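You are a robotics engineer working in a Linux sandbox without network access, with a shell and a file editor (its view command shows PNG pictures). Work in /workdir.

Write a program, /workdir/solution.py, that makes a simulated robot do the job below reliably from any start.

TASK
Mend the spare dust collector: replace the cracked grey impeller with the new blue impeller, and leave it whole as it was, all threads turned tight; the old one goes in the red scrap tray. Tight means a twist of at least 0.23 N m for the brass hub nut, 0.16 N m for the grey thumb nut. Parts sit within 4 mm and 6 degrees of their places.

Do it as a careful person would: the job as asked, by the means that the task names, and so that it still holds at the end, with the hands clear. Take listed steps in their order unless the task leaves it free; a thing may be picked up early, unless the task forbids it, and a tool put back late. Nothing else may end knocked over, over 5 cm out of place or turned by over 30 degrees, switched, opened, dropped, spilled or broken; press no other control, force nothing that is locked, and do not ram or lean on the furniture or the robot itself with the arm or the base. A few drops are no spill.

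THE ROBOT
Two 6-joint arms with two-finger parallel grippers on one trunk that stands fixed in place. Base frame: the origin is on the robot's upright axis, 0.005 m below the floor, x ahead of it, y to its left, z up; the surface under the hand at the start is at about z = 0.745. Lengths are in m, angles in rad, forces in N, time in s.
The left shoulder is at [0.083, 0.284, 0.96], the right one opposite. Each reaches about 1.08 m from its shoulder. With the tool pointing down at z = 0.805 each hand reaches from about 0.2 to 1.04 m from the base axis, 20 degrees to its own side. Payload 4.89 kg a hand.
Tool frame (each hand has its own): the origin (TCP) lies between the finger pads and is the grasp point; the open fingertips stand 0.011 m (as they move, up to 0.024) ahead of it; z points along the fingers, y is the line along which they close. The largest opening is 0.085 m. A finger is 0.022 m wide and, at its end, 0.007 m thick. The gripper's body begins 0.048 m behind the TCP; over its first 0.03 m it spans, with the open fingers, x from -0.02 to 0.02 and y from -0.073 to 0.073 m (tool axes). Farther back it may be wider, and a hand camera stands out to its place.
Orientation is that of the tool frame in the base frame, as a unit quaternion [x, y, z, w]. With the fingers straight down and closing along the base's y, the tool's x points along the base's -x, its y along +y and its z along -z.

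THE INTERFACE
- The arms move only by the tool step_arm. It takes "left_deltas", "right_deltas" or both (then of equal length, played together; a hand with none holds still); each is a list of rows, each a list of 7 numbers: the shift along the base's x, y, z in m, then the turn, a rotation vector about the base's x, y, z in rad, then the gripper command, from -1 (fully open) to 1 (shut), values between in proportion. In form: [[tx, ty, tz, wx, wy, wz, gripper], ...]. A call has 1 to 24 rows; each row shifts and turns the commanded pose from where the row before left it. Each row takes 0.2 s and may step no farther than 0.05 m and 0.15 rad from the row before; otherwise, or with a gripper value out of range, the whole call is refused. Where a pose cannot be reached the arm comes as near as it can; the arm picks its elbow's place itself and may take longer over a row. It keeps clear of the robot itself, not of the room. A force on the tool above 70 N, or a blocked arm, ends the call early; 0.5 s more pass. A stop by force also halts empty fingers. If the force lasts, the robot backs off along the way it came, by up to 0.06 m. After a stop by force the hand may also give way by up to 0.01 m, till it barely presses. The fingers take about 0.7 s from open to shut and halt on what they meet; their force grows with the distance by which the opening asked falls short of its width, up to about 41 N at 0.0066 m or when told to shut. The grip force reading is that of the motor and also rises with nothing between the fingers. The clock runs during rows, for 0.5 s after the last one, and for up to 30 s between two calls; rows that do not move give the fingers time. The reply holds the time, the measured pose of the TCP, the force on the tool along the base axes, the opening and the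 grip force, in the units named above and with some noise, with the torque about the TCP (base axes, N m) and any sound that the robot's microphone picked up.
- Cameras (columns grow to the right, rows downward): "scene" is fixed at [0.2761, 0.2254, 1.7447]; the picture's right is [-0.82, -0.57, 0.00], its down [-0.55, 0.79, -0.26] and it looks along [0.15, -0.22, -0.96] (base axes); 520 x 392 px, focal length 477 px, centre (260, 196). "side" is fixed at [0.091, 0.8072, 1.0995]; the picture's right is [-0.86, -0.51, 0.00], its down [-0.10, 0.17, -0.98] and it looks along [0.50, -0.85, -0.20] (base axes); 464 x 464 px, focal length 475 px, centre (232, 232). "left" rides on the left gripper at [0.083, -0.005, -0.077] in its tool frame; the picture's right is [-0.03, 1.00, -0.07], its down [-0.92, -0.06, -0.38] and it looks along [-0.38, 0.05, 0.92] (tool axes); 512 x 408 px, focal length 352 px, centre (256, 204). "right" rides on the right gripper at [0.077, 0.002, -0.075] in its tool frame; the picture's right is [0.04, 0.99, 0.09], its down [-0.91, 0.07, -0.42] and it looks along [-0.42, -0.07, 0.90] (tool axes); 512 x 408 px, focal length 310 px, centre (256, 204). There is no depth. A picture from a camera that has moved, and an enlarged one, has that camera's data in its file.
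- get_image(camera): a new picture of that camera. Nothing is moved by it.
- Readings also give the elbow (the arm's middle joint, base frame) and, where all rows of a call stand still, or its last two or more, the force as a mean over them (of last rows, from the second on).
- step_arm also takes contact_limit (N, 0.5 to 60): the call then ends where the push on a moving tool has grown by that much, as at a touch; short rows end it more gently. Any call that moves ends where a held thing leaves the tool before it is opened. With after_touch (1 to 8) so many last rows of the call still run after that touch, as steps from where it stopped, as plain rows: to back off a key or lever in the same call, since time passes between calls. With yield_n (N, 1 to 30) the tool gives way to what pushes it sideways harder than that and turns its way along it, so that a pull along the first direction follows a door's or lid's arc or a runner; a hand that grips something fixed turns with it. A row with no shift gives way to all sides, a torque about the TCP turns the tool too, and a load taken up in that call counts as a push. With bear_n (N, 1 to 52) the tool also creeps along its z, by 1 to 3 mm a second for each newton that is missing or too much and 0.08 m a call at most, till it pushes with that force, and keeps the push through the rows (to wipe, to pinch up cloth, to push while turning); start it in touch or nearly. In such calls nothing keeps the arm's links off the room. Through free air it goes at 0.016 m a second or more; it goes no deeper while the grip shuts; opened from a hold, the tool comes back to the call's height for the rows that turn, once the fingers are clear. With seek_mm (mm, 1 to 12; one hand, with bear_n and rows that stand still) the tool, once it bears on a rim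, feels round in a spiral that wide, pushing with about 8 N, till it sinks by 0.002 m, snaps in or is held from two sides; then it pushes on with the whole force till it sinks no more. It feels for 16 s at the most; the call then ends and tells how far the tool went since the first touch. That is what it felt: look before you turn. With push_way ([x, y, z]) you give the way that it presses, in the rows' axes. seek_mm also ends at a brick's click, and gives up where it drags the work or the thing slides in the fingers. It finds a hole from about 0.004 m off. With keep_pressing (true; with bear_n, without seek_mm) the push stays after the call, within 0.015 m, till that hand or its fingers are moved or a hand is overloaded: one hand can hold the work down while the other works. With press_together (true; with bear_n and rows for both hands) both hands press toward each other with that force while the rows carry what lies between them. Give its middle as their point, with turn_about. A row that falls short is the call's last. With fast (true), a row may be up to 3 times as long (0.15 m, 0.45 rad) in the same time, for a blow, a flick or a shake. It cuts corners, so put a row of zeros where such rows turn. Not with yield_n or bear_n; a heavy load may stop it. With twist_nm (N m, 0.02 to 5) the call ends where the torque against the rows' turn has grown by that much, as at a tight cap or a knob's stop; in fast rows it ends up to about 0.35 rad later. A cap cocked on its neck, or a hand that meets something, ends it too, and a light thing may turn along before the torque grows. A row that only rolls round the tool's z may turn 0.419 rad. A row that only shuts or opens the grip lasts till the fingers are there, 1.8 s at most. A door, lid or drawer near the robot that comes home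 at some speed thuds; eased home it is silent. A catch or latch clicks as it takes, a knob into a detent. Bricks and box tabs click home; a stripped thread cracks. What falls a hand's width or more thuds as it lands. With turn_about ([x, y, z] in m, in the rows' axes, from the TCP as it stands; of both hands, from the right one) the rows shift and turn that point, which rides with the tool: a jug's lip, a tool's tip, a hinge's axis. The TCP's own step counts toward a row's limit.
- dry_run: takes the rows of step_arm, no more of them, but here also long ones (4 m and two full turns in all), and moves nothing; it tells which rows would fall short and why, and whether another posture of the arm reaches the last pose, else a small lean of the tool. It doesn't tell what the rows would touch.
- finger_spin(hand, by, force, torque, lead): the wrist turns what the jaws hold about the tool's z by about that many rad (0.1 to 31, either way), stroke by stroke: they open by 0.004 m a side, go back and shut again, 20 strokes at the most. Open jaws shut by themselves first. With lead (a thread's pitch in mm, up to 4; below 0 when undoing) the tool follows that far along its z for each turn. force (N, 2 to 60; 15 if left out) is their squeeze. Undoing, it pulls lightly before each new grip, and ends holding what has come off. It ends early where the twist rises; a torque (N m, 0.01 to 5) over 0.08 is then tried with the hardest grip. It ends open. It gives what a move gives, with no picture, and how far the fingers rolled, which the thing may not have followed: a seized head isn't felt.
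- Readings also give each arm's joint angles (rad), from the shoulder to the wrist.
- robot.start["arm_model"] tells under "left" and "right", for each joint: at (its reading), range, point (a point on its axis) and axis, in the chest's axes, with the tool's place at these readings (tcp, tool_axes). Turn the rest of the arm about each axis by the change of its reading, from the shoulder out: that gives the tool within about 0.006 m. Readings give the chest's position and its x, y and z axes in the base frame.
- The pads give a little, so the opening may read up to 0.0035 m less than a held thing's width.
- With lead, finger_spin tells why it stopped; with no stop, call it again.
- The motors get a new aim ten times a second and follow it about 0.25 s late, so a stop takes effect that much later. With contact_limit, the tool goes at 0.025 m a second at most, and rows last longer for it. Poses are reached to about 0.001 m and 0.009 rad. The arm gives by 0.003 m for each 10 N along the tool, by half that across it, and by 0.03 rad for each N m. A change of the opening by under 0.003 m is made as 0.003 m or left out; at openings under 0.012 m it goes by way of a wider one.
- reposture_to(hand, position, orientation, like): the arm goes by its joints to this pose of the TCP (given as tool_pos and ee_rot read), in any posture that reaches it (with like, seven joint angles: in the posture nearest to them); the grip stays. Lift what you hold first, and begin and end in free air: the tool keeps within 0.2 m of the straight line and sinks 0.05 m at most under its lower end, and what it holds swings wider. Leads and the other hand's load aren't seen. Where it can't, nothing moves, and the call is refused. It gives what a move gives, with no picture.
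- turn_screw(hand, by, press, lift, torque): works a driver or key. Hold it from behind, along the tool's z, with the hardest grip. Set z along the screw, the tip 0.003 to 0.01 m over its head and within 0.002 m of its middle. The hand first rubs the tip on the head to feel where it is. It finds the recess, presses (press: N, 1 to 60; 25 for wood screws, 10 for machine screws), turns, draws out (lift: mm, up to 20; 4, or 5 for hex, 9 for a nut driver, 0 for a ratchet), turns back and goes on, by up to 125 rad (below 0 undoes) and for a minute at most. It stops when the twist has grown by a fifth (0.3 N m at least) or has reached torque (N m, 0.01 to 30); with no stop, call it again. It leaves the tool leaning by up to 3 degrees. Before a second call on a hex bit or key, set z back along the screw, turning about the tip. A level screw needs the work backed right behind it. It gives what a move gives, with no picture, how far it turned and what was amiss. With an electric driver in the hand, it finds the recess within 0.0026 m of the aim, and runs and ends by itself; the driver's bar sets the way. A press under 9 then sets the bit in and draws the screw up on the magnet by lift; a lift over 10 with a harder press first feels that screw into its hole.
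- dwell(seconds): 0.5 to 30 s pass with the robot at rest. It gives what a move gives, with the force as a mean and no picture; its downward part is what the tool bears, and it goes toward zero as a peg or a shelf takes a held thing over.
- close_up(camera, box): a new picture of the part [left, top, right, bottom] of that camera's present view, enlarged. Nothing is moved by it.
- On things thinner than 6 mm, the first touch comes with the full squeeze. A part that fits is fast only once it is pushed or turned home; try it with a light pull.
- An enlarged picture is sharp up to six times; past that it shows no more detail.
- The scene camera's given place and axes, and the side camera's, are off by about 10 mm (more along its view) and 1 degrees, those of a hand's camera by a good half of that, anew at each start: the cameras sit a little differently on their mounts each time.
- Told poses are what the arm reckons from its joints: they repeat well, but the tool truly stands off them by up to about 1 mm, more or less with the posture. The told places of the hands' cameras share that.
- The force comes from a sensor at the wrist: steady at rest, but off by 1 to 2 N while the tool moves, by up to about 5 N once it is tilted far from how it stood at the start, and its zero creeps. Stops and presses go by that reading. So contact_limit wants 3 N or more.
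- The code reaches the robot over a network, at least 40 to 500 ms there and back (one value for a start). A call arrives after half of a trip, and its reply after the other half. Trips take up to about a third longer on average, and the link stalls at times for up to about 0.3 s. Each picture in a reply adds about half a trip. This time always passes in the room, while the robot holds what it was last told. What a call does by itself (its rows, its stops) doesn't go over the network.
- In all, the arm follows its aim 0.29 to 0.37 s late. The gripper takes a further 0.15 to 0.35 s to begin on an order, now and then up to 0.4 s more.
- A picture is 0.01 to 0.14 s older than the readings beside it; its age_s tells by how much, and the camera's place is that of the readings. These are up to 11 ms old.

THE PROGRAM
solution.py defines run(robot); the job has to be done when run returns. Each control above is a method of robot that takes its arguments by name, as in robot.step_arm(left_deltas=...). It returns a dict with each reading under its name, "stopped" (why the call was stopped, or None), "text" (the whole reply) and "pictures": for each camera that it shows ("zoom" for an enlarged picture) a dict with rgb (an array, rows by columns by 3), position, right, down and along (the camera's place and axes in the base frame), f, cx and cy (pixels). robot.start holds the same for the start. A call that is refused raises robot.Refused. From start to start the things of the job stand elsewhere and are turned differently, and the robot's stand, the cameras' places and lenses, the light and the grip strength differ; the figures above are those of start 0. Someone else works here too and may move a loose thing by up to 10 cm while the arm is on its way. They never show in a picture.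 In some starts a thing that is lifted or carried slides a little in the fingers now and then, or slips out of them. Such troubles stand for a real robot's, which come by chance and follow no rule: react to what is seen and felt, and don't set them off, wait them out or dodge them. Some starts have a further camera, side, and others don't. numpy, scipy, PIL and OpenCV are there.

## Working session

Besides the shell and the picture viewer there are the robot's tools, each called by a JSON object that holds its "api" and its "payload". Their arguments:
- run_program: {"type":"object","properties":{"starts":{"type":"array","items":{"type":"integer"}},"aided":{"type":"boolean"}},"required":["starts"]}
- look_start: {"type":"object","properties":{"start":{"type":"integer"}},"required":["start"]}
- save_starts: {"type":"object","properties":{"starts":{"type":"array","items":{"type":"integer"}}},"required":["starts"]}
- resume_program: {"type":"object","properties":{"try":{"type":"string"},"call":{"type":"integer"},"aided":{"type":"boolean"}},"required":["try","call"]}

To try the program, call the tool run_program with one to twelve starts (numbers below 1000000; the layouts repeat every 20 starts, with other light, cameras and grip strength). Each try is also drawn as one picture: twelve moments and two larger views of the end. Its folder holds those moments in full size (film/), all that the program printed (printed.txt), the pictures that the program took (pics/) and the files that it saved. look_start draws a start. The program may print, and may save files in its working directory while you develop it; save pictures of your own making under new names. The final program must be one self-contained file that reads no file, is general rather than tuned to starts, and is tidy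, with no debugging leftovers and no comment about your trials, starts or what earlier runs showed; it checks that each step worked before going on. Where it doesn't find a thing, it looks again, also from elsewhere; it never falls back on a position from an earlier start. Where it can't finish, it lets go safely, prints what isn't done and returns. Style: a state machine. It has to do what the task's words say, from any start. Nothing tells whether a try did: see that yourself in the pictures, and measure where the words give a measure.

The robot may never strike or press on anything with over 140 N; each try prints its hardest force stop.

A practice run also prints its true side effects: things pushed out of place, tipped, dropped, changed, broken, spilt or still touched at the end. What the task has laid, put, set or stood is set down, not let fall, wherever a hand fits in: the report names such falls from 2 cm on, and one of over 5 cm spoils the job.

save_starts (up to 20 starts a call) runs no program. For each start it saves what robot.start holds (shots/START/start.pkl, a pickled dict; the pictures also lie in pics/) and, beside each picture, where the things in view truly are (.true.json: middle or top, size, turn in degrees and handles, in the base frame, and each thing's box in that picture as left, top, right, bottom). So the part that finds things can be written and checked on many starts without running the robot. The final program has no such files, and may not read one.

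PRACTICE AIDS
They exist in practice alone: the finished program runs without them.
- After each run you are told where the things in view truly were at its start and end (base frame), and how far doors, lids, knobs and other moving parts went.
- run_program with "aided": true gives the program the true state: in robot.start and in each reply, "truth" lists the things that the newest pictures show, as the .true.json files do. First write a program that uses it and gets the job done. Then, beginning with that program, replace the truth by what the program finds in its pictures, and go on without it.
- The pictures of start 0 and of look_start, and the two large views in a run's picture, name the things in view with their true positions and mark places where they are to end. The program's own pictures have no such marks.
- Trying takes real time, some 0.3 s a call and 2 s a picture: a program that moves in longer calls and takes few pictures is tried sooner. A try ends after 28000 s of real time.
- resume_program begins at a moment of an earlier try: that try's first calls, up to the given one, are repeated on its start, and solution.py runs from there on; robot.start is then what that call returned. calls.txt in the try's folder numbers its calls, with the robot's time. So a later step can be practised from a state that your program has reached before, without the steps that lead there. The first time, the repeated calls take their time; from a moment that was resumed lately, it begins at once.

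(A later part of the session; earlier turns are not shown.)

View /workdir/v/scenes0.png

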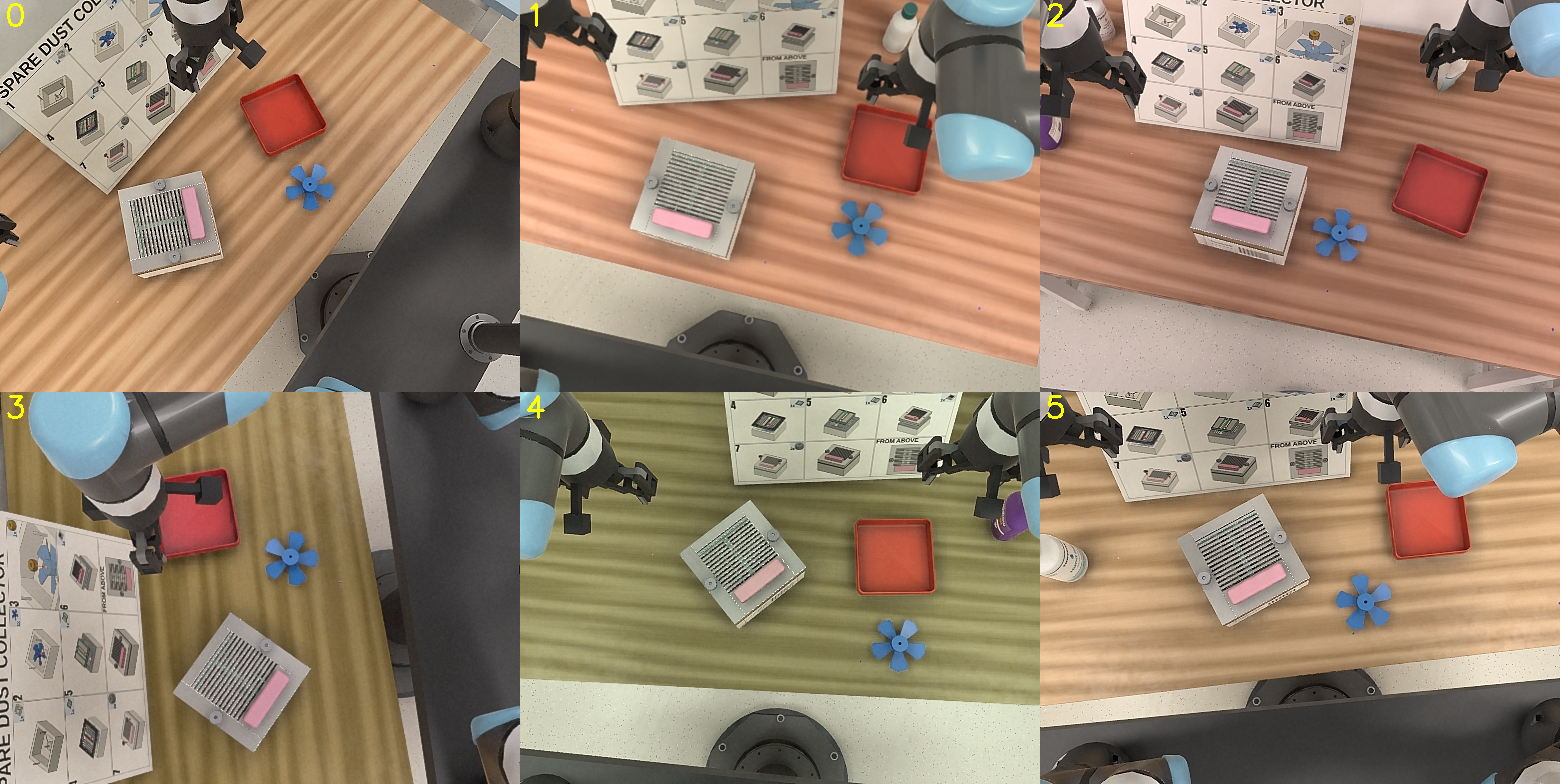

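View /workdir/v/scenes1.png

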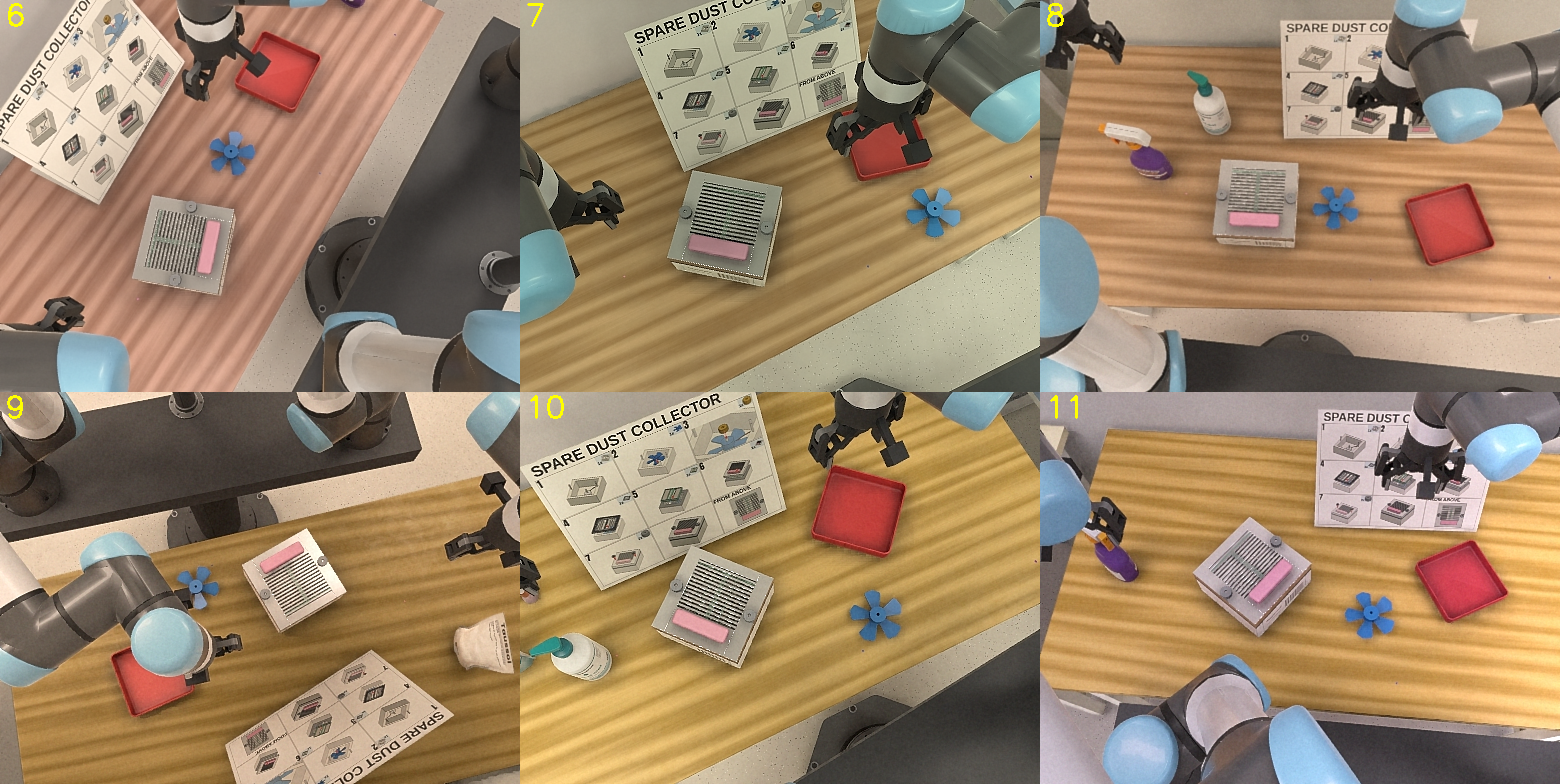

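View /workdir/v/scenes2.png

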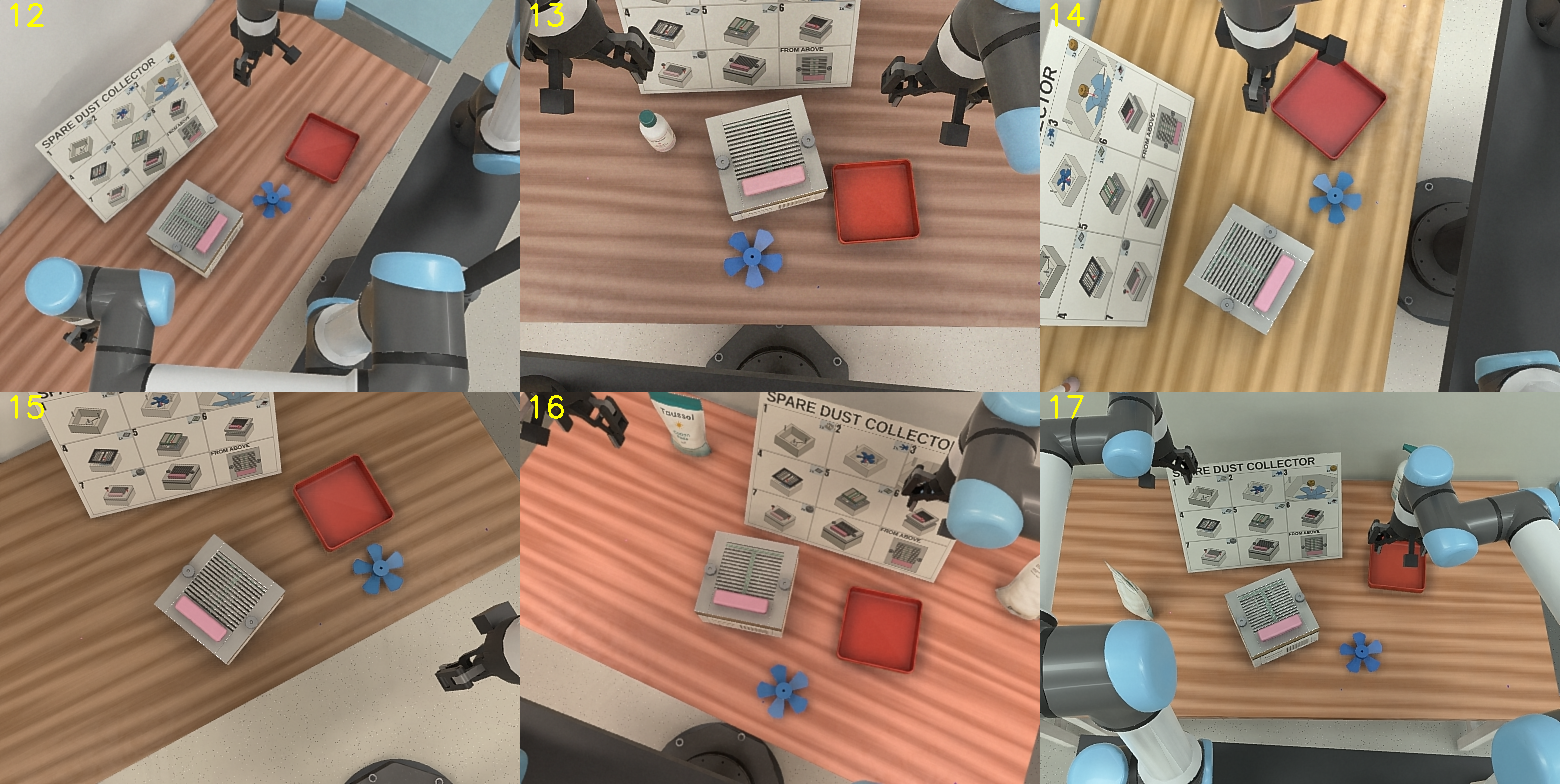

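View /workdir/v/scenes3.png

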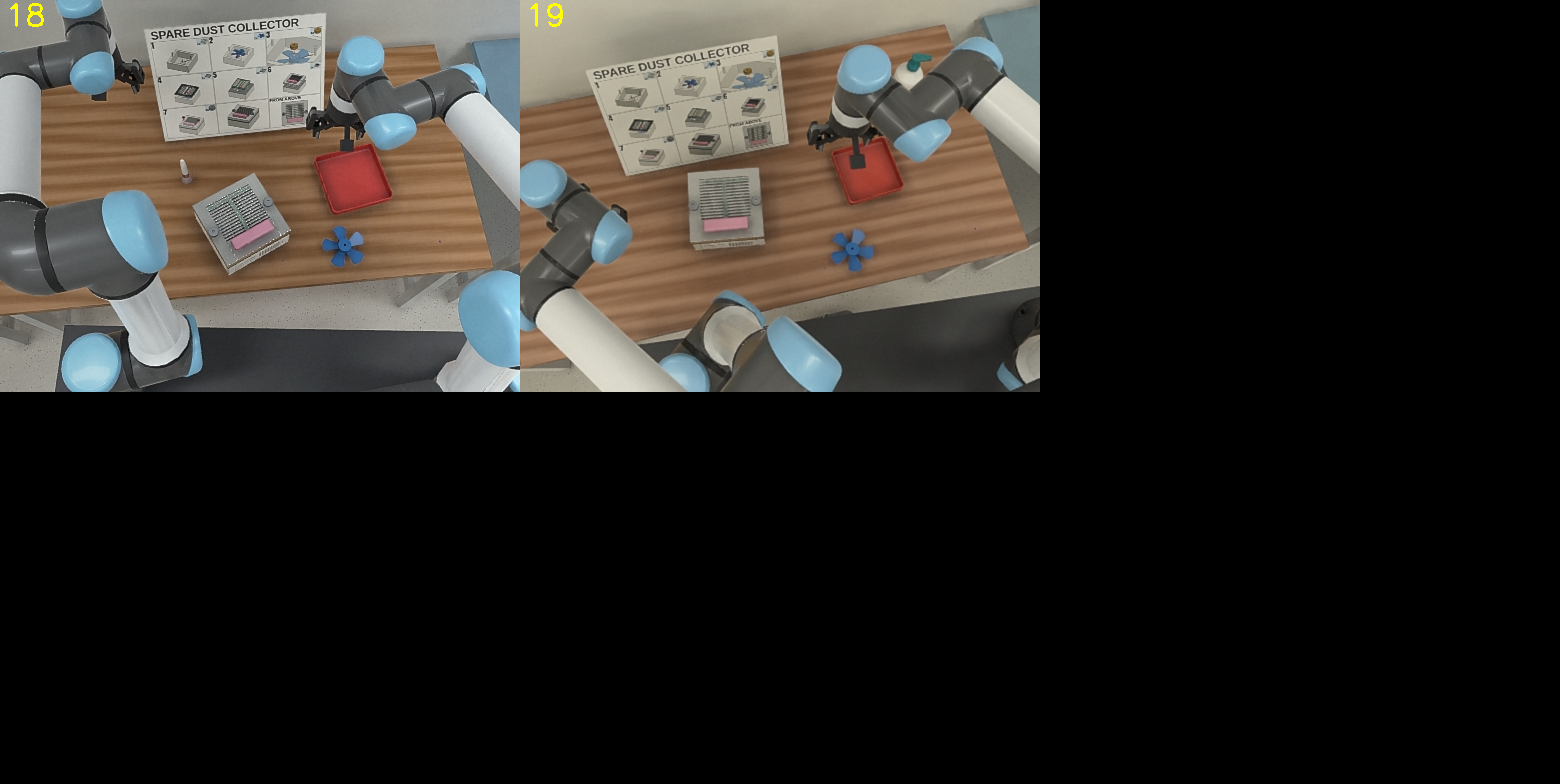

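```bash
cd /workdir; python3 -c "
import json,glob,pickle
for s in range(20):
    seen={}
    for f in sorted(glob.glob(f'shots/{s}/pics/*.true.json')):
        for t in json.load(open(f))['things']:
            k=(t['name'],tuple(t.get('centre',t.get('top'))))
            seen[k]=t
    d=pickle.load(open(f'shots/{s}/start.pkl','rb'))
    print('==',s,d['left_tool_pos'],d['right_tool_pos'],d['pictures']['scene']['position'],d['pictures']['scene']['f'],d['pictures']['left']['f'],d['pictures']['right']['f'])
    for k,t in sorted(seen.items()):
        if 'top' in t: continue
        print('  ',t['name'],k[1],t['size'],t['yaw'],t.get('tilt'),t.get('foot_top_z'),t.get('handles',''))
"
```

```text
== 0 [0.6362, 0.3809, 1.0588] [0.5583, -0.0504, 1.0864] [0.2761 0.2254 1.7447] 476.9 351.5 310.0
   blue impeller (0.35, -0.072, 0.755) [0.103, 0.104, 0.021] 127.0 0 [0.745, 0.766] 
   fan guard (0.53, 0.168, 0.817) [0.169, 0.169, 0.012] -41.0 0 [0.811, 0.823] 
   grey thumb nut (0.475, 0.216, 0.845) [0.022, 0.022, 0.012] -41.0 0 [0.839, 0.852] 
   grey thumb nut (0.585, 0.12, 0.845) [0.022, 0.022, 0.012] -41.0 0 [0.839, 0.852] 
   leaflet (0.79, -0.033, 0.885) [0.444, 0.204, 0.28] -92.0 0 [0.745, 1.025] 
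   padded grille (0.53, 0.168, 0.839) [0.169, 0.169, 0.039] -41.0 0 [0.819, 0.858] 
   pleated filter cassette (0.53, 0.168, 0.828) [0.124, 0.124, 0.017] -41.0 0 [0.819, 0.836] 
   red scrap tray (0.491, -0.174, 0.761) [0.149, 0.149, 0.031] -119.0 0 [0.745, 0.777] 
   spare dust collector case (0.53, 0.168, 0.797) [0.169, 0.169, 0.104] -41.0 0 [0.745, 0.849] 
== 1 [0.5658, 0.2883, 1.0798] [0.5836, -0.1792, 1.0915] [ 0.2817 -0.0423  1.7845] 538.5 367.7 372.8
   blue impeller (0.46, -0.198, 0.757) [0.106, 0.107, 0.021] -105.0 0 [0.746, 0.767] 
   fan guard (0.436, 0.116, 0.82) [0.174, 0.174, 0.013] -94.0 0 [0.814, 0.826] 
   grey thumb nut (0.431, 0.04, 0.849) [0.023, 0.023, 0.013] -94.0 0 [0.843, 0.856] 
   grey thumb nut (0.442, 0.191, 0.849) [0.023, 0.023, 0.013] -94.0 0 [0.843, 0.856] 
   leaflet (0.752, 0.139, 0.883) [0.435, 0.2, 0.275] -74.0 0 [0.746, 1.021] 
   padded grille (0.436, 0.116, 0.842) [0.174, 0.174, 0.04] -94.0 0 [0.822, 0.862] 
   pleated filter cassette (0.436, 0.116, 0.831) [0.128, 0.128, 0.017] -94.0 0 [0.822, 0.84] 
   polish remover bottle (0.855, -0.193, 0.814) [0.048, 0.048, 0.136] 66.0 0 [0.746, 0.882] 
   red scrap tray (0.62, -0.216, 0.762) [0.155, 0.155, 0.032] -90.0 0 [0.746, 0.778] 
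   spare dust collector case (0.436, 0.116, 0.799) [0.174, 0.174, 0.107] -94.0 0 [0.746, 0.853] 
== 2 [0.5447, 0.3235, 1.0781] [0.6573, -0.1968, 1.0493] [0.142  0.004  1.7349] 538.5 362.3 319.5
   bag of cotton pads (0.893, -0.259, 0.833) [0.12, 0.059, 0.2] -24.0 0 [0.733, 0.933] 
   blue impeller (0.493, -0.042, 0.743) [0.104, 0.105, 0.021] 65.0 0 [0.733, 0.753] 
   fan guard (0.518, 0.125, 0.805) [0.17, 0.17, 0.012] -99.0 0 [0.799, 0.811] 
   grey thumb nut (0.506, 0.052, 0.834) [0.023, 0.023, 0.012] -99.0 0 [0.828, 0.84] 
   grey thumb nut (0.53, 0.198, 0.834) [0.023, 0.023, 0.012] -99.0 0 [0.828, 0.84] 
   leaflet (0.787, 0.178, 0.87) [0.434, 0.199, 0.274] -93.0 0 [0.733, 1.007] 
   padded grille (0.518, 0.125, 0.827) [0.17, 0.17, 0.039] -99.0 0 [0.807, 0.847] 
   pleated filter cassette (0.518, 0.125, 0.816) [0.125, 0.125, 0.017] -99.0 0 [0.807, 0.824] 
   red scrap tray (0.603, -0.236, 0.747) [0.155, 0.155, 0.029] -108.0 0 [0.733, 0.761] 
   small spray bottle (0.663, 0.571, 0.845) [0.099, 0.052, 0.225] -168.0 0 [0.733, 0.957] 
   spare dust collector case (0.518, 0.125, 0.785) [0.17, 0.17, 0.105] -99.0 0 [0.733, 0.837] 
== 3 [0.5781, 0.3605, 1.1142] [0.5564, -0.0685, 1.0972] [0.4365 0.1469 1.7561] 538.5 313.8 354.3
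   bag of cotton pads (0.566, 0.427, 0.838) [0.12, 0.059, 0.2] 168.0 0 [0.738, 0.938] 
   blue impeller (0.367, -0.085, 0.748) [0.103, 0.104, 0.021] -42.0 0 [0.738, 0.758] 
   dusting brush (0.799, 0.404, 0.798) [0.03, 0.03, 0.121] -46.0 0 [0.738, 0.859] 
   fan guard (0.477, 0.14, 0.81) [0.169, 0.169, 0.012] -131.0 0 [0.804, 0.816] 
   grey thumb nut (0.429, 0.085, 0.838) [0.023, 0.023, 0.012] -131.0 0 [0.832, 0.845] 
   grey thumb nut (0.525, 0.196, 0.838) [0.023, 0.023, 0.012] -131.0 0 [0.832, 0.845] 
   leaflet (0.759, 0.069, 0.874) [0.432, 0.198, 0.273] -89.0 0 [0.738, 1.011] 
   padded grille (0.477, 0.14, 0.832) [0.169, 0.169, 0.039] -131.0 0 [0.812, 0.851] 
   pleated filter cassette (0.477, 0.14, 0.821) [0.124, 0.124, 0.017] -131.0 0 [0.812, 0.829] 
   red scrap tray (0.54, -0.189, 0.754) [0.155, 0.155, 0.032] -86.0 0 [0.738, 0.77] 
   spare dust collector case (0.477, 0.14, 0.79) [0.169, 0.169, 0.104] -131.0 0 [0.738, 0.842] 
== 4 [0.5942, 0.291, 1.0404] [0.6564, -0.2164, 1.0638] [0.3565 0.0177 1.7233] 482.3 363.9 314.9
   blue impeller (0.438, -0.217, 0.741) [0.106, 0.107, 0.021] -104.0 0 [0.731, 0.752] 
   fan guard (0.561, 0.111, 0.804) [0.174, 0.174, 0.013] -45.0 0 [0.798, 0.811] 
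   grey thumb nut (0.508, 0.165, 0.834) [0.023, 0.023, 0.013] -45.0 0 [0.828, 0.84] 
   grey thumb nut (0.614, 0.057, 0.834) [0.023, 0.023, 0.013] -45.0 0 [0.828, 0.84] 
   leaflet (0.88, -0.05, 0.871) [0.446, 0.204, 0.282] -82.0 0 [0.731, 1.012] 
   padded grille (0.561, 0.111, 0.827) [0.174, 0.174, 0.04] -45.0 0 [0.807, 0.847] 
   pleated filter cassette (0.561, 0.111, 0.816) [0.128, 0.128, 0.017] -45.0 0 [0.807, 0.824] 
   red scrap tray (0.618, -0.194, 0.746) [0.158, 0.158, 0.03] -84.0 0 [0.731, 0.761] 
   small spray bottle (0.728, -0.425, 0.843) [0.099, 0.052, 0.225] 178.0 0 [0.731, 0.955] 
   spare dust collector case (0.561, 0.111, 0.784) [0.174, 0.174, 0.107] -45.0 0 [0.731, 0.838] 
== 5 [0.5585, 0.3112, 1.0756] [0.5527, -0.0917, 1.0346] [0.269  0.0449 1.7606] 515.7 330.5 341.9
   blue impeller (0.347, -0.1, 0.742) [0.108, 0.11, 0.022] 5.0 0 [0.731, 0.753] 
   dusting brush (0.744, -0.308, 0.791) [0.03, 0.03, 0.121] -13.0 0 [0.731, 0.852] 
   fan guard (0.437, 0.123, 0.806) [0.178, 0.178, 0.013] -66.0 0 [0.8, 0.813] 
   grey thumb nut (0.406, 0.193, 0.837) [0.024, 0.024, 0.013] -66.0 0 [0.83, 0.843] 
   grey thumb nut (0.468, 0.052, 0.837) [0.024, 0.024, 0.013] -66.0 0 [0.83, 0.843] 
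   hand gel pump bottle (0.472, 0.473, 0.833) [0.074, 0.072, 0.205] -1.0 0 [0.731, 0.936] 
   leaflet (0.699, 0.132, 0.874) [0.454, 0.208, 0.287] -88.0 0 [0.731, 1.018] 
   padded grille (0.437, 0.123, 0.829) [0.178, 0.178, 0.041] -66.0 0 [0.809, 0.85] 
   pleated filter cassette (0.437, 0.123, 0.818) [0.13, 0.13, 0.018] -66.0 0 [0.809, 0.827] 
   red scrap tray (0.497, -0.24, 0.747) [0.149, 0.149, 0.032] -89.0 0 [0.731, 0.763] 
   spare dust collector case (0.437, 0.123, 0.786) [0.178, 0.178, 0.109] -66.0 0 [0.731, 0.84] 
== 6 [0.5076, 0.4993, 1.1056] [0.5604, 0.0138, 1.0409] [0.294  0.3279 1.7645] 465.9 318.8 333.5
   blue impeller (0.533, 0.042, 0.744) [0.105, 0.106, 0.021] 143.0 0 [0.733, 0.754] 
   fan guard (0.498, 0.276, 0.806) [0.172, 0.172, 0.012] -70.0 0 [0.8, 0.812] 
   grey thumb nut (0.472, 0.346, 0.835) [0.023, 0.023, 0.012] -70.0 0 [0.829, 0.841] 
   grey thumb nut (0.523, 0.206, 0.835) [0.023, 0.023, 0.012] -70.0 0 [0.829, 0.841] 
   leaflet (0.834, 0.1, 0.86) [0.402, 0.184, 0.254] -86.0 0 [0.733, 0.987] 
   padded grille (0.498, 0.276, 0.828) [0.172, 0.172, 0.04] -70.0 0 [0.808, 0.848] 
   pleated filter cassette (0.498, 0.276, 0.817) [0.126, 0.126, 0.017] -70.0 0 [0.808, 0.826] 
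   red scrap tray (0.544, -0.192, 0.748) [0.16, 0.16, 0.029] -86.0 0 [0.733, 0.762] 
   spare dust collector case (0.498, 0.276, 0.786) [0.172, 0.172, 0.106] -70.0 0 [0.733, 0.839] 
== 7 [0.5773, 0.3416, 1.1004] [0.5531, -0.091, 1.0848] [0.2823 0.1614 1.7353] 504.5 306.1 376.4
   blue impeller (0.486, -0.26, 0.754) [0.109, 0.11, 0.022] 10.0 0 [0.743, 0.765] 
   fan guard (0.603, 0.147, 0.82) [0.179, 0.179, 0.013] -125.0 0 [0.813, 0.826] 
   grey thumb nut (0.559, 0.083, 0.85) [0.024, 0.024, 0.013] -125.0 0 [0.844, 0.856] 
   grey thumb nut (0.648, 0.21, 0.85) [0.024, 0.024, 0.013] -125.0 0 [0.844, 0.856] 
   leaflet (0.883, -0.035, 0.884) [0.444, 0.204, 0.28] -89.0 0 [0.743, 1.024] 
   padded grille (0.603, 0.147, 0.843) [0.179, 0.179, 0.041] -125.0 0 [0.822, 0.863] 
   pleated filter cassette (0.603, 0.147, 0.831) [0.131, 0.131, 0.018] -125.0 0 [0.822, 0.84] 
   red scrap tray (0.669, -0.241, 0.759) [0.161, 0.161, 0.031] -100.0 0 [0.743, 0.775] 
   spare dust collector case (0.603, 0.147, 0.799) [0.179, 0.179, 0.11] -125.0 0 [0.743, 0.854] 
== 8 [0.6526, 0.4685, 1.0682] [0.5537, -0.0887, 1.1142] [0.1567 0.0231 1.8285] 472.4 374.3 318.4
   blue impeller (0.5, -0.027, 0.75) [0.108, 0.109, 0.022] 104.0 0 [0.739, 0.76] 
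   fan guard (0.474, 0.152, 0.814) [0.177, 0.177, 0.013] -87.0 0 [0.808, 0.82] 
   grey thumb nut (0.471, 0.229, 0.844) [0.024, 0.024, 0.013] -87.0 0 [0.838, 0.85] 
   grey thumb nut (0.478, 0.076, 0.844) [0.024, 0.024, 0.013] -87.0 0 [0.838, 0.85] 
   hand gel pump bottle (0.698, 0.293, 0.841) [0.074, 0.072, 0.205] -117.0 0 [0.739, 0.944] 
   leaflet (0.787, -0.084, 0.872) [0.42, 0.193, 0.265] -84.0 0 [0.739, 1.004] 
   padded grille (0.474, 0.152, 0.837) [0.177, 0.177, 0.041] -87.0 0 [0.816, 0.857] 
   pleated filter cassette (0.474, 0.152, 0.825) [0.13, 0.13, 0.018] -87.0 0 [0.816, 0.834] 
   red scrap tray (0.481, -0.298, 0.753) [0.165, 0.165, 0.029] -68.0 0 [0.739, 0.768] 
   small spray bottle (0.553, 0.43, 0.851) [0.099, 0.052, 0.225] -94.0 0 [0.739, 0.964] 
   spare dust collector case (0.474, 0.152, 0.793) [0.177, 0.177, 0.109] -87.0 0 [0.739, 0.848] 
== 9 [0.4833, 0.4694, 1.057] [0.5586, -0.0441, 1.0252] [0.6161 0.0559 1.8119] 433.3 323.8 346.7
   bag of cotton pads (0.658, 0.538, 0.832) [0.12, 0.059, 0.2] 173.0 0 [0.732, 0.932] 
   blue impeller (0.377, -0.069, 0.743) [0.106, 0.108, 0.021] -142.0 0 [0.732, 0.754] 
   fan guard (0.424, 0.166, 0.807) [0.175, 0.175, 0.013] -71.0 0 [0.8, 0.813] 
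   grey thumb nut (0.4, 0.237, 0.836) [0.023, 0.023, 0.013] -71.0 0 [0.83, 0.843] 
   grey thumb nut (0.448, 0.094, 0.836) [0.023, 0.023, 0.013] -71.0 0 [0.83, 0.843] 
   leaflet (0.779, 0.159, 0.863) [0.415, 0.19, 0.262] -70.0 0 [0.732, 0.995] 
   padded grille (0.424, 0.166, 0.829) [0.175, 0.175, 0.04] -71.0 0 [0.809, 0.849] 
   pleated filter cassette (0.424, 0.166, 0.818) [0.128, 0.128, 0.017] -71.0 0 [0.809, 0.827] 
   red scrap tray (0.564, -0.205, 0.747) [0.158, 0.158, 0.029] -78.0 0 [0.732, 0.762] 
   spare dust collector case (0.424, 0.166, 0.786) [0.175, 0.175, 0.108] -71.0 0 [0.732, 0.84] 
== 10 [0.5915, 0.4767, 1.0892] [0.5548, -0.0794, 1.0845] [0.2379 0.2397 1.8039] 538.5 369.5 332.7
   bag of cotton pads (0.632, 0.622, 0.849) [0.12, 0.059, 0.2] -102.0 0 [0.749, 0.949] 
   blue impeller (0.348, -0.059, 0.76) [0.104, 0.106, 0.021] -166.0 0 [0.749, 0.77] 
   dusting brush (0.74, 0.529, 0.81) [0.03, 0.03, 0.121] 141.0 0 [0.749, 0.87] 
   fan guard (0.517, 0.214, 0.822) [0.172, 0.172, 0.012] -143.0 0 [0.816, 0.829] 
   grey thumb nut (0.457, 0.17, 0.851) [0.023, 0.023, 0.012] -143.0 0 [0.845, 0.858] 
   grey thumb nut (0.576, 0.259, 0.851) [0.023, 0.023, 0.012] -143.0 0 [0.845, 0.858] 
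   hand gel pump bottle (0.553, 0.476, 0.852) [0.074, 0.072, 0.205] -97.0 0 [0.749, 0.954] 
   leaflet (0.758, 0.182, 0.882) [0.421, 0.193, 0.266] -95.0 0 [0.749, 1.015] 
   padded grille (0.517, 0.214, 0.844) [0.172, 0.172, 0.04] -143.0 0 [0.825, 0.864] 
   pleated filter cassette (0.517, 0.214, 0.833) [0.126, 0.126, 0.017] -143.0 0 [0.825, 0.842] 
   red scrap tray (0.56, -0.147, 0.765) [0.168, 0.168, 0.031] -137.0 0 [0.749, 0.78] 
   spare dust collector case (0.517, 0.214, 0.802) [0.172, 0.172, 0.106] -143.0 0 [0.749, 0.855] 
== 11 [0.3671, 0.533, 1.1246] [0.56, 0.0175, 1.0363] [0.0308 0.1684 1.7825] 480.2 375.7 352.9
   blue impeller (0.41, 0.052, 0.755) [0.109, 0.111, 0.022] -50.0 0 [0.744, 0.766] 
   fan guard (0.459, 0.318, 0.82) [0.18, 0.18, 0.013] -35.0 0 [0.813, 0.826] 
   grey thumb nut (0.396, 0.363, 0.85) [0.024, 0.024, 0.013] -35.0 0 [0.844, 0.857] 
   grey thumb nut (0.523, 0.273, 0.85) [0.024, 0.024, 0.013] -35.0 0 [0.844, 0.857] 
   leaflet (0.724, 0.006, 0.867) [0.39, 0.179, 0.246] -88.0 0 [0.744, 0.99] 
   padded grille (0.459, 0.318, 0.843) [0.18, 0.18, 0.042] -35.0 0 [0.822, 0.864] 
   pleated filter cassette (0.459, 0.318, 0.831) [0.132, 0.132, 0.018] -35.0 0 [0.822, 0.84] 
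   red scrap tray (0.506, -0.146, 0.758) [0.155, 0.155, 0.028] -61.0 0 [0.744, 0.772] 
   small spray bottle (0.471, 0.629, 0.856) [0.099, 0.052, 0.225] 58.0 0 [0.744, 0.968] 
   spare dust collector case (0.459, 0.318, 0.799) [0.18, 0.18, 0.111] -35.0 0 [0.744, 0.854] 
== 12 [0.5069, 0.5051, 1.0772] [0.5536, -0.0884, 1.0993] [0.1919 0.4737 2.0614] 538.5 335.8 307.5
   blue impeller (0.424, 0.043, 0.753) [0.103, 0.104, 0.021] 107.0 0 [0.743, 0.764] 
   fan guard (0.538, 0.224, 0.815) [0.169, 0.169, 0.012] -90.0 0 [0.808, 0.821] 
   grey thumb nut (0.537, 0.151, 0.843) [0.022, 0.022, 0.012] -90.0 0 [0.837, 0.849] 
   grey thumb nut (0.538, 0.297, 0.843) [0.022, 0.022, 0.012] -90.0 0 [0.837, 0.849] 
   leaflet (0.805, 0.111, 0.87) [0.404, 0.185, 0.255] -103.0 0 [0.743, 0.998] 
   padded grille (0.538, 0.224, 0.836) [0.169, 0.169, 0.039] -90.0 0 [0.817, 0.856] 
   pleated filter cassette (0.538, 0.224, 0.825) [0.124, 0.124, 0.017] -90.0 0 [0.817, 0.834] 
   polish remover bottle (0.7, 0.512, 0.811) [0.048, 0.048, 0.136] 164.0 0 [0.743, 0.879] 
   red scrap tray (0.387, -0.156, 0.758) [0.158, 0.158, 0.03] -86.0 0 [0.743, 0.773] 
   spare dust collector case (0.538, 0.224, 0.795) [0.169, 0.169, 0.104] -90.0 0 [0.743, 0.847] 
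== 13 [0.5572, 0.2679, 1.1173] [0.5779, -0.1556, 1.0623] [0.3127 0.044  1.7196] 505.0 297.3 349.7
   blue impeller (0.366, 0.079, 0.758) [0.108, 0.109, 0.022] -170.0 0 [0.747, 0.769] 
   fan guard (0.546, 0.069, 0.823) [0.178, 0.178, 0.013] -70.0 0 [0.816, 0.829] 
   grey thumb nut (0.52, 0.141, 0.853) [0.024, 0.024, 0.013] -70.0 0 [0.847, 0.859] 
   grey thumb nut (0.572, -0.004, 0.853) [0.024, 0.024, 0.013] -70.0 0 [0.847, 0.859] 
   leaflet (0.795, 0.136, 0.88) [0.421, 0.193, 0.266] -83.0 0 [0.747, 1.013] 
   padded grille (0.546, 0.069, 0.846) [0.178, 0.178, 0.041] -70.0 0 [0.825, 0.866] 
   pleated filter cassette (0.546, 0.069, 0.834) [0.13, 0.13, 0.018] -70.0 0 [0.825, 0.843] 
   polish remover bottle (0.581, 0.276, 0.816) [0.048, 0.048, 0.136] -72.0 0 [0.747, 0.884] 
   red scrap tray (0.493, -0.142, 0.762) [0.151, 0.151, 0.03] -81.0 0 [0.747, 0.777] 
   spare dust collector case (0.546, 0.069, 0.802) [0.178, 0.178, 0.109] -70.0 0 [0.747, 0.857] 
== 14 [0.5938, 0.4613, 1.0778] [0.5546, -0.0812, 1.0846] [0.4467 0.1807 1.7847] 538.5 342.1 355.5
   blue impeller (0.421, 0.019, 0.75) [0.101, 0.103, 0.02] 178.0 0 [0.739, 0.76] 
   dusting brush (0.83, 0.463, 0.8) [0.03, 0.03, 0.121] 76.0 0 [0.739, 0.86] 
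   fan guard (0.547, 0.186, 0.81) [0.167, 0.167, 0.012] -108.0 0 [0.804, 0.816] 
   grey thumb nut (0.524, 0.118, 0.839) [0.022, 0.022, 0.012] -108.0 0 [0.833, 0.845] 
   grey thumb nut (0.57, 0.255, 0.839) [0.022, 0.022, 0.012] -108.0 0 [0.833, 0.845] 
   leaflet (0.832, 0.11, 0.882) [0.452, 0.207, 0.285] -88.0 0 [0.739, 1.025] 
   padded grille (0.547, 0.186, 0.832) [0.167, 0.167, 0.039] -108.0 0 [0.813, 0.851] 
   pleated filter cassette (0.547, 0.186, 0.821) [0.122, 0.122, 0.017] -108.0 0 [0.813, 0.829] 
   polish remover bottle (0.722, -0.375, 0.808) [0.048, 0.048, 0.136] -122.0 0 [0.739, 0.876] 
   red scrap tray (0.471, -0.161, 0.753) [0.169, 0.169, 0.028] -119.0 0 [0.739, 0.768] 
   spare dust collector case (0.547, 0.186, 0.791) [0.167, 0.167, 0.103] -108.0 0 [0.739, 0.842] 
== 15 [0.5813, 0.4279, 1.0786] [0.5533, -0.0889, 1.1165] [0.6708 0.1831 1.7877] 519.7 296.9 357.6
   blue impeller (0.745, -0.153, 0.747) [0.107, 0.109, 0.022] 53.0 0 [0.737, 0.758] 
   fan guard (0.833, 0.167, 0.812) [0.177, 0.177, 0.013] -158.0 0 [0.805, 0.818] 
   grey thumb nut (0.762, 0.137, 0.842) [0.024, 0.024, 0.013] -158.0 0 [0.835, 0.848] 
   grey thumb nut (0.904, 0.196, 0.842) [0.024, 0.024, 0.013] -158.0 0 [0.835, 0.848] 
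   padded grille (0.833, 0.167, 0.834) [0.177, 0.177, 0.041] -158.0 0 [0.814, 0.855] 
   pleated filter cassette (0.833, 0.167, 0.823) [0.129, 0.129, 0.018] -158.0 0 [0.814, 0.832] 
   spare dust collector case (0.833, 0.167, 0.791) [0.177, 0.177, 0.109] -158.0 0 [0.737, 0.845] 
== 16 [0.6142, 0.2857, 1.1011] [0.7009, -0.2851, 1.0293] [ 0.2737 -0.1549  1.743 ] 459.4 342.5 303.3
   bag of cotton pads (0.707, -0.549, 0.837) [0.12, 0.059, 0.2] 69.0 0 [0.737, 0.937] 
   bag of cotton pads (0.843, 0.284, 0.837) [0.12, 0.059, 0.2] -85.0 0 [0.737, 0.937] 
   blue impeller (0.358, -0.132, 0.748) [0.109, 0.11, 0.022] -111.0 0 [0.737, 0.759] 
   fan guard (0.542, 0.013, 0.813) [0.179, 0.179, 0.013] -82.0 0 [0.807, 0.82] 
   grey thumb nut (0.531, 0.09, 0.843) [0.024, 0.024, 0.013] -82.0 0 [0.837, 0.85] 
   grey thumb nut (0.552, -0.064, 0.843) [0.024, 0.024, 0.013] -82.0 0 [0.837, 0.85] 
   leaflet (0.797, -0.138, 0.88) [0.452, 0.207, 0.286] -89.0 0 [0.737, 1.023] 
   padded grille (0.542, 0.013, 0.836) [0.179, 0.179, 0.041] -82.0 0 [0.816, 0.857] 
   pleated filter cassette (0.542, 0.013, 0.824) [0.131, 0.131, 0.018] -82.0 0 [0.816, 0.833] 
   red scrap tray (0.551, -0.28, 0.751) [0.162, 0.162, 0.029] -83.0 0 [0.737, 0.766] 
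   spare dust collector case (0.542, 0.013, 0.792) [0.179, 0.179, 0.11] -82.0 0 [0.737, 0.847] 
== 17 [0.6504, 0.3624, 1.1152] [0.5427, -0.1398, 1.0479] [-0.0277  0.0416  2.0609] 538.5 323.3 328.6
   bag of cotton pads (0.505, 0.495, 0.831) [0.12, 0.059, 0.2] 50.0 0 [0.731, 0.931] 
   blue impeller (0.408, -0.091, 0.742) [0.108, 0.109, 0.022] -137.0 0 [0.731, 0.753] 
   fan guard (0.476, 0.141, 0.807) [0.177, 0.177, 0.013] -62.0 0 [0.8, 0.813] 
   grey thumb nut (0.44, 0.209, 0.837) [0.024, 0.024, 0.013] -62.0 0 [0.83, 0.843] 
   grey thumb nut (0.512, 0.073, 0.837) [0.024, 0.024, 0.013] -62.0 0 [0.83, 0.843] 
   hand gel pump bottle (0.899, -0.208, 0.834) [0.074, 0.072, 0.205] -117.0 0 [0.731, 0.936] 
   leaflet (0.744, 0.19, 0.865) [0.423, 0.194, 0.267] -81.0 0 [0.731, 0.999] 
   padded grille (0.476, 0.141, 0.83) [0.177, 0.177, 0.041] -62.0 0 [0.809, 0.85] 
   pleated filter cassette (0.476, 0.141, 0.818) [0.13, 0.13, 0.018] -62.0 0 [0.809, 0.827] 
   red scrap tray (0.665, -0.184, 0.745) [0.151, 0.151, 0.028] -94.0 0 [0.731, 0.759] 
   spare dust collector case (0.476, 0.141, 0.786) [0.177, 0.177, 0.109] -62.0 0 [0.731, 0.841] 
== 18 [0.6616, 0.4382, 1.0284] [0.557, -0.0664, 1.0235] [-0.0173  0.1143  2.0656] 538.5 328.4 343.1
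   blue impeller (0.382, -0.114, 0.744) [0.108, 0.109, 0.022] 84.0 0 [0.733, 0.755] 
   dusting brush (0.565, 0.3, 0.794) [0.03, 0.03, 0.121] 57.0 0 [0.733, 0.854] 
   fan guard (0.423, 0.149, 0.809) [0.177, 0.177, 0.013] -59.0 0 [0.802, 0.815] 
   grey thumb nut (0.383, 0.214, 0.839) [0.024, 0.024, 0.013] -59.0 0 [0.833, 0.845] 
   grey thumb nut (0.463, 0.083, 0.839) [0.024, 0.024, 0.013] -59.0 0 [0.833, 0.845] 
   leaflet (0.81, 0.162, 0.875) [0.447, 0.205, 0.282] -82.0 0 [0.734, 1.016] 
   padded grille (0.423, 0.149, 0.832) [0.177, 0.177, 0.041] -59.0 0 [0.811, 0.852] 
   pleated filter cassette (0.423, 0.149, 0.82) [0.13, 0.13, 0.018] -59.0 0 [0.811, 0.829] 
   red scrap tray (0.57, -0.147, 0.748) [0.169, 0.169, 0.028] -73.0 0 [0.734, 0.762] 
   spare dust collector case (0.423, 0.149, 0.788) [0.177, 0.177, 0.109] -59.0 0 [0.734, 0.843] 
== 19 [0.3952, 0.557, 1.0359] [0.4731, 0.035, 1.1281] [0.0726 0.2295 2.1118] 538.5 313.7 298.2
   blue impeller (0.328, -0.006, 0.757) [0.109, 0.11, 0.022] 37.0 0 [0.746, 0.768] 
   fan guard (0.466, 0.298, 0.822) [0.179, 0.179, 0.013] -93.0 0 [0.815, 0.828] 
   grey thumb nut (0.461, 0.221, 0.852) [0.024, 0.024, 0.013] -93.0 0 [0.846, 0.859] 
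   grey thumb nut (0.47, 0.376, 0.852) [0.024, 0.024, 0.013] -93.0 0 [0.846, 0.859] 
   leaflet (0.729, 0.342, 0.888) [0.449, 0.206, 0.284] -86.0 0 [0.746, 1.03] 
   padded grille (0.466, 0.298, 0.845) [0.179, 0.179, 0.041] -93.0 0 [0.824, 0.866] 
   pleated filter cassette (0.466, 0.298, 0.833) [0.131, 0.131, 0.018] -93.0 0 [0.824, 0.842] 
   red scrap tray (0.531, -0.086, 0.76) [0.155, 0.155, 0.029] -80.0 0 [0.746, 0.775] 
   spare dust collector case (0.466, 0.298, 0.801) [0.179, 0.179, 0.11] -93.0 0 [0.746, 0.856] 
```

```bash
cd /workdir; cat > lib0.py <<'EOF'
import numpy as np, cv2, pickle
from scipy.spatial.transform import Rotation as Rot
DOWN = Rot.from_quat([0,1,0,0])
def down(yaw): return Rot.from_euler('z',yaw)*DOWN
def proj(pic,P):
    d=np.atleast_2d(P)-pic['position']
    z=d@pic['along']
    return np.stack([pic['cx']+pic['f']*(d@pic['right'])/z,pic['cy']+pic['f']*(d@pic['down'])/z],-1)
class B:
    def __init__(s,robot):
        s.r=robot; s.last=robot.start; s.g={'left':-1,'right':-1}; s.n=0
        s.truth={}
        s.note(robot.start)
    def note(s,o):
        if 'left_tool_pos' in o: s.last=o
        for t in o.get('truth',[]) if isinstance(o.get('truth',[]),list) else o['truth'].get('things',[]):
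            if 'centre' in t: s.truth.setdefault(t['name'],[]).append(t)
        return o
    def pos(s,h): return np.array(s.last[h+'_tool_pos'])
    def rot(s,h): return Rot.from_quat(s.last[h+'_ee_rot'])
    def move(s,h,p=None,R=None,g=None,step=0.045,still=0,**kw):
        p0=s.pos(h);R0=s.rot(h)
        p=p0 if p is None else np.array(p,float); R=R0 if R is None else R
        if g is not None: s.g[h]=g
        w=(R*R0.inv()).as_rotvec(); d=p-p0
        n=int(max(1,np.ceil(np.linalg.norm(d)/step),np.ceil(np.linalg.norm(w)/0.14)))
        rows=[[*(d/n),*(w/n),s.g[h]]]*n+[[0,0,0,0,0,0,s.g[h]]]*still
        rows=[[float(x) for x in r] for r in rows]
        for i in range(0,len(rows),24):
            o=s.note(s.r.step_arm(**{h+'_deltas':rows[i:i+24]},**kw))
            if o['stopped']: print('STOP',o['stopped']);break
        return o
    def grip(s,h,w):
        s.g[h]=float(np.clip(1-2*w/0.085,-1,1))
        return s.note(s.r.step_arm(**{h+'_deltas':[[0,0,0,0,0,0,s.g[h]]]}))
    def show(s,h,tag=''):
        o=s.last
        print(tag,'t',o['t'],'pos',o[h+'_tool_pos'],'yaw %.1f'%np.degrees((s.rot(h)*DOWN.inv()).as_rotvec()[2]),'F',o[h+'_ft_force'],'T',o[h+'_ft_torque'],'gap',o[h+'_finger_gap'],'gf',o[h+'_gripper_force'],'j6',o[h+'_joint angles'][-1],o['stopped'])
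        ex=[l for l in o['text'].split('\n') if not l.startswith(('left_','right_','chest','t:'))]
        if ex: print('    ',' | '.join(ex)[:900])
    def keep(s,name,pic):
        pickle.dump(pic,open(name+'.pkl','wb')); cv2.imwrite(name+'.png',pic['rgb'][...,::-1])
    def pic(s,cam,name=None):
        o=s.note(s.r.get_image(camera=cam)); p=o['pictures'][cam]
        if name: p['truth']=o.get('truth'); s.keep(name,p)
        return p
    def zoom(s,cam,box,name=None):
        o=s.note(s.r.close_up(camera=cam,box=[int(x) for x in box])); p=o['pictures']['zoom']
        if name: p['truth']=o.get('truth'); s.keep(name,p)
        return p
    def zoom_at(s,cam,pic,P,r,name):
        u=proj(pic,P)[0]; k=r*pic['f']/((np.array(P)-pic['position'])@pic['along'])
        H,W=pic['rgb'].shape[:2]
        return s.zoom(cam,[max(0,u[0]-k),max(0,u[1]-k),min(W,u[0]+k),min(H,u[1]+k)],name)
EOF
cat lib0.py > solution.py; cat >> solution.py <<'EOF'
def run(robot):
    b=B(robot)
    print(robot.start.keys(), type(robot.start['truth']))
    c=b.truth['padded grille'][0]; C=np.array(c['centre']); yaw=np.radians(c['yaw'])
    L=np.array(b.truth['leaflet'][0]['centre'])
    b.move('right',[0.55,-0.03,1.05],Rot.from_euler('y',-0.5)*DOWN); b.show('right')
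    print(b.last['text'], b.last['pictures'].keys())
    p=b.pic('right','leaf')
    b.zoom('right',[100,20,412,270],'leafz')
    b.move('right',[0.45,-0.35,1.05],DOWN)
    p=b.pic('side','side')
    b.zoom('side',[40,155,250,330],'sideleaf')
    b.zoom_at('side',p,C,0.13,'sidecase')
    p=b.pic('scene','scene')
    z=b.zoom_at('scene',p,C,0.13,'scenecase'); print({k:(v if k!='rgb' else v.shape) for k,v in z.items() if k!='truth'})
    b.zoom('scene',[0,0,240,200],'sceneleaf')
    b.move('left',[C[0],C[1],1.06],down(yaw+np.pi/2))
    b.move('left',[C[0],C[1],0.96]); b.show('left')
    b.pic('left','top')
    I=np.array(b.truth['blue impeller'][0]['centre'])
    b.move('right',[I[0],I[1],0.95],DOWN)
    b.move('right',[I[0],I[1],0.83],DOWN)
    p=b.pic('right','imp')
    b.zoom_at('right',p,I,0.03,'impz')
EOF
```

```text
(no output)
```

{"api": "run_program", "payload": {"starts": [0], "aided": true}}

```text
start 0: the program ran to its end; ended at 15 s after 17 calls; force stops 0; side effects: none; picture: runs/002_start0/film.png
truly, at the start (base frame, m): spare dust collector case middle [0.53, 0.168, 0.797], turned -41.0 degrees; blue impeller middle [0.35, -0.072, 0.755], turned 127.0 degrees; fan guard middle [0.53, 0.168, 0.817], turned -41.0 degrees; pleated filter cassette middle [0.53, 0.168, 0.828], turned -41.0 degrees; padded grille middle [0.53, 0.168, 0.839], turned -41.0 degrees; grey thumb nut middle [0.475, 0.216, 0.845], turned -41.0 degrees; grey thumb nut middle [0.585, 0.12, 0.845], turned -41.0 degrees; red scrap tray top [0.491, -0.174, 0.749], turned 61.0 degrees; leaflet middle [0.79, -0.033, 0.885], turned -92.0 degrees; red scrap tray middle [0.491, -0.174, 0.761], turned -119.0 degrees
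truly, at the end (base frame, m): spare dust collector case middle [0.53, 0.168, 0.797], turned -41.0 degrees; blue impeller middle [0.35, -0.072, 0.755], turned 127.0 degrees; fan guard middle [0.53, 0.168, 0.817], turned -41.0 degrees; pleated filter cassette middle [0.53, 0.168, 0.828], turned -41.0 degrees; padded grille middle [0.53, 0.168, 0.839], turned -41.0 degrees; grey thumb nut middle [0.475, 0.216, 0.845], turned -41.0 degrees; grey thumb nut middle [0.585, 0.12, 0.845], turned -41.0 degrees; red scrap tray top [0.491, -0.174, 0.749], turned 61.0 degrees; red scrap tray middle [0.491, -0.174, 0.761], turned -119.0 degrees; leaflet middle [0.79, -0.033, 0.885], turned -92.0 degrees
dict_keys(['stopped', 'text', 't', 'left_tool_pos', 'left_ee_rot', 'left_ft_force', 'left_ft_torque', 'left_finger_gap', 'left_gripper_force', 'left_joint angles', 'left_elbow', 'right_tool_pos', 'right_ee_rot', 'right_ft_force', 'right_ft_torque', 'right_finger_gap', 'right_gripper_force', 'right_joint angles', 'right_elbow', 'chest position', 'chest axes', 'truth', 'pictures', 'arm_model']) <class 'list'>
 t 1.5 pos [0.5501, -0.0301, 1.0501] yaw 0.0 F [0.7, 0.1, -0.2] T [-0.01, 0.08, -0.03] gap 0.085 gf 0.1 j6 0.499 None
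     right joints allow a turn about the tool's z of: [2.443, -3.491]
t: 1.5
left_tool_pos: [0.6362, 0.3809, 1.0587]
left_ee_rot: [0.0, 1.0, 0.0, 0.0]
left_ft_force: [0.0, 0.0, -0.1]
left_ft_torque: [0.0, 0.0, 0.01]
left_finger_gap: 0.085
left_gripper_force: 0.0
left_joint angles: [-0.168, 0.183, 0.0, 1.585, 1.768, 1.571, -0.168]
left_elbow: [0.1381, 0.4259, 1.378]
right_tool_pos: [0.5501, -0.0301, 1.0501]
right_ee_rot: [0.0, 0.969, -0.002, 0.249]
right_ft_force: [0.7, 0.1, -0.2]
right_ft_torque: [-0.01, 0.08, -0.03]
right_finger_gap: 0.085
right_gripper_force: 0.1
right_joint angles: [0.557, 0.175, 0.0, 1.812, 2.423, 1.831, 0.499]
right_elbow: [0.1189, -0.3749, 1.378]
right joints allow a turn about the tool's z of: [2.443, -3.491]
chest position: [0.0001, 0.0001, 0.9602]
chest axes: [[1.0, 0.0, 0.0], [0.0, 1.0, 0.0], [0.0, 0.0, 1.0]] dict_keys([])
{'position': array([0.2761, 0.2254, 1.7447]), 'right': array([-0.8234, -0.5674,  0.    ]), 'down': array([-0.5474,  0.7943, -0.2637]), 'along': array([ 0.1496, -0.2171, -0.9646]), 'f': 1384.7, 'cx': 525.7, 'cy': 116.1, 'age_s': 0.091, 'rgb': (392, 520, 3)}
 t 10.0 pos [0.5305, 0.1687, 0.9595] yaw 49.2 F [-0.2, 0.4, 0.8] T [-0.05, -0.03, 0.01] gap 0.085 gf 0.1 j6 1.094 None
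     left joints allow a turn about the tool's z of: [4.014, -1.92]
```

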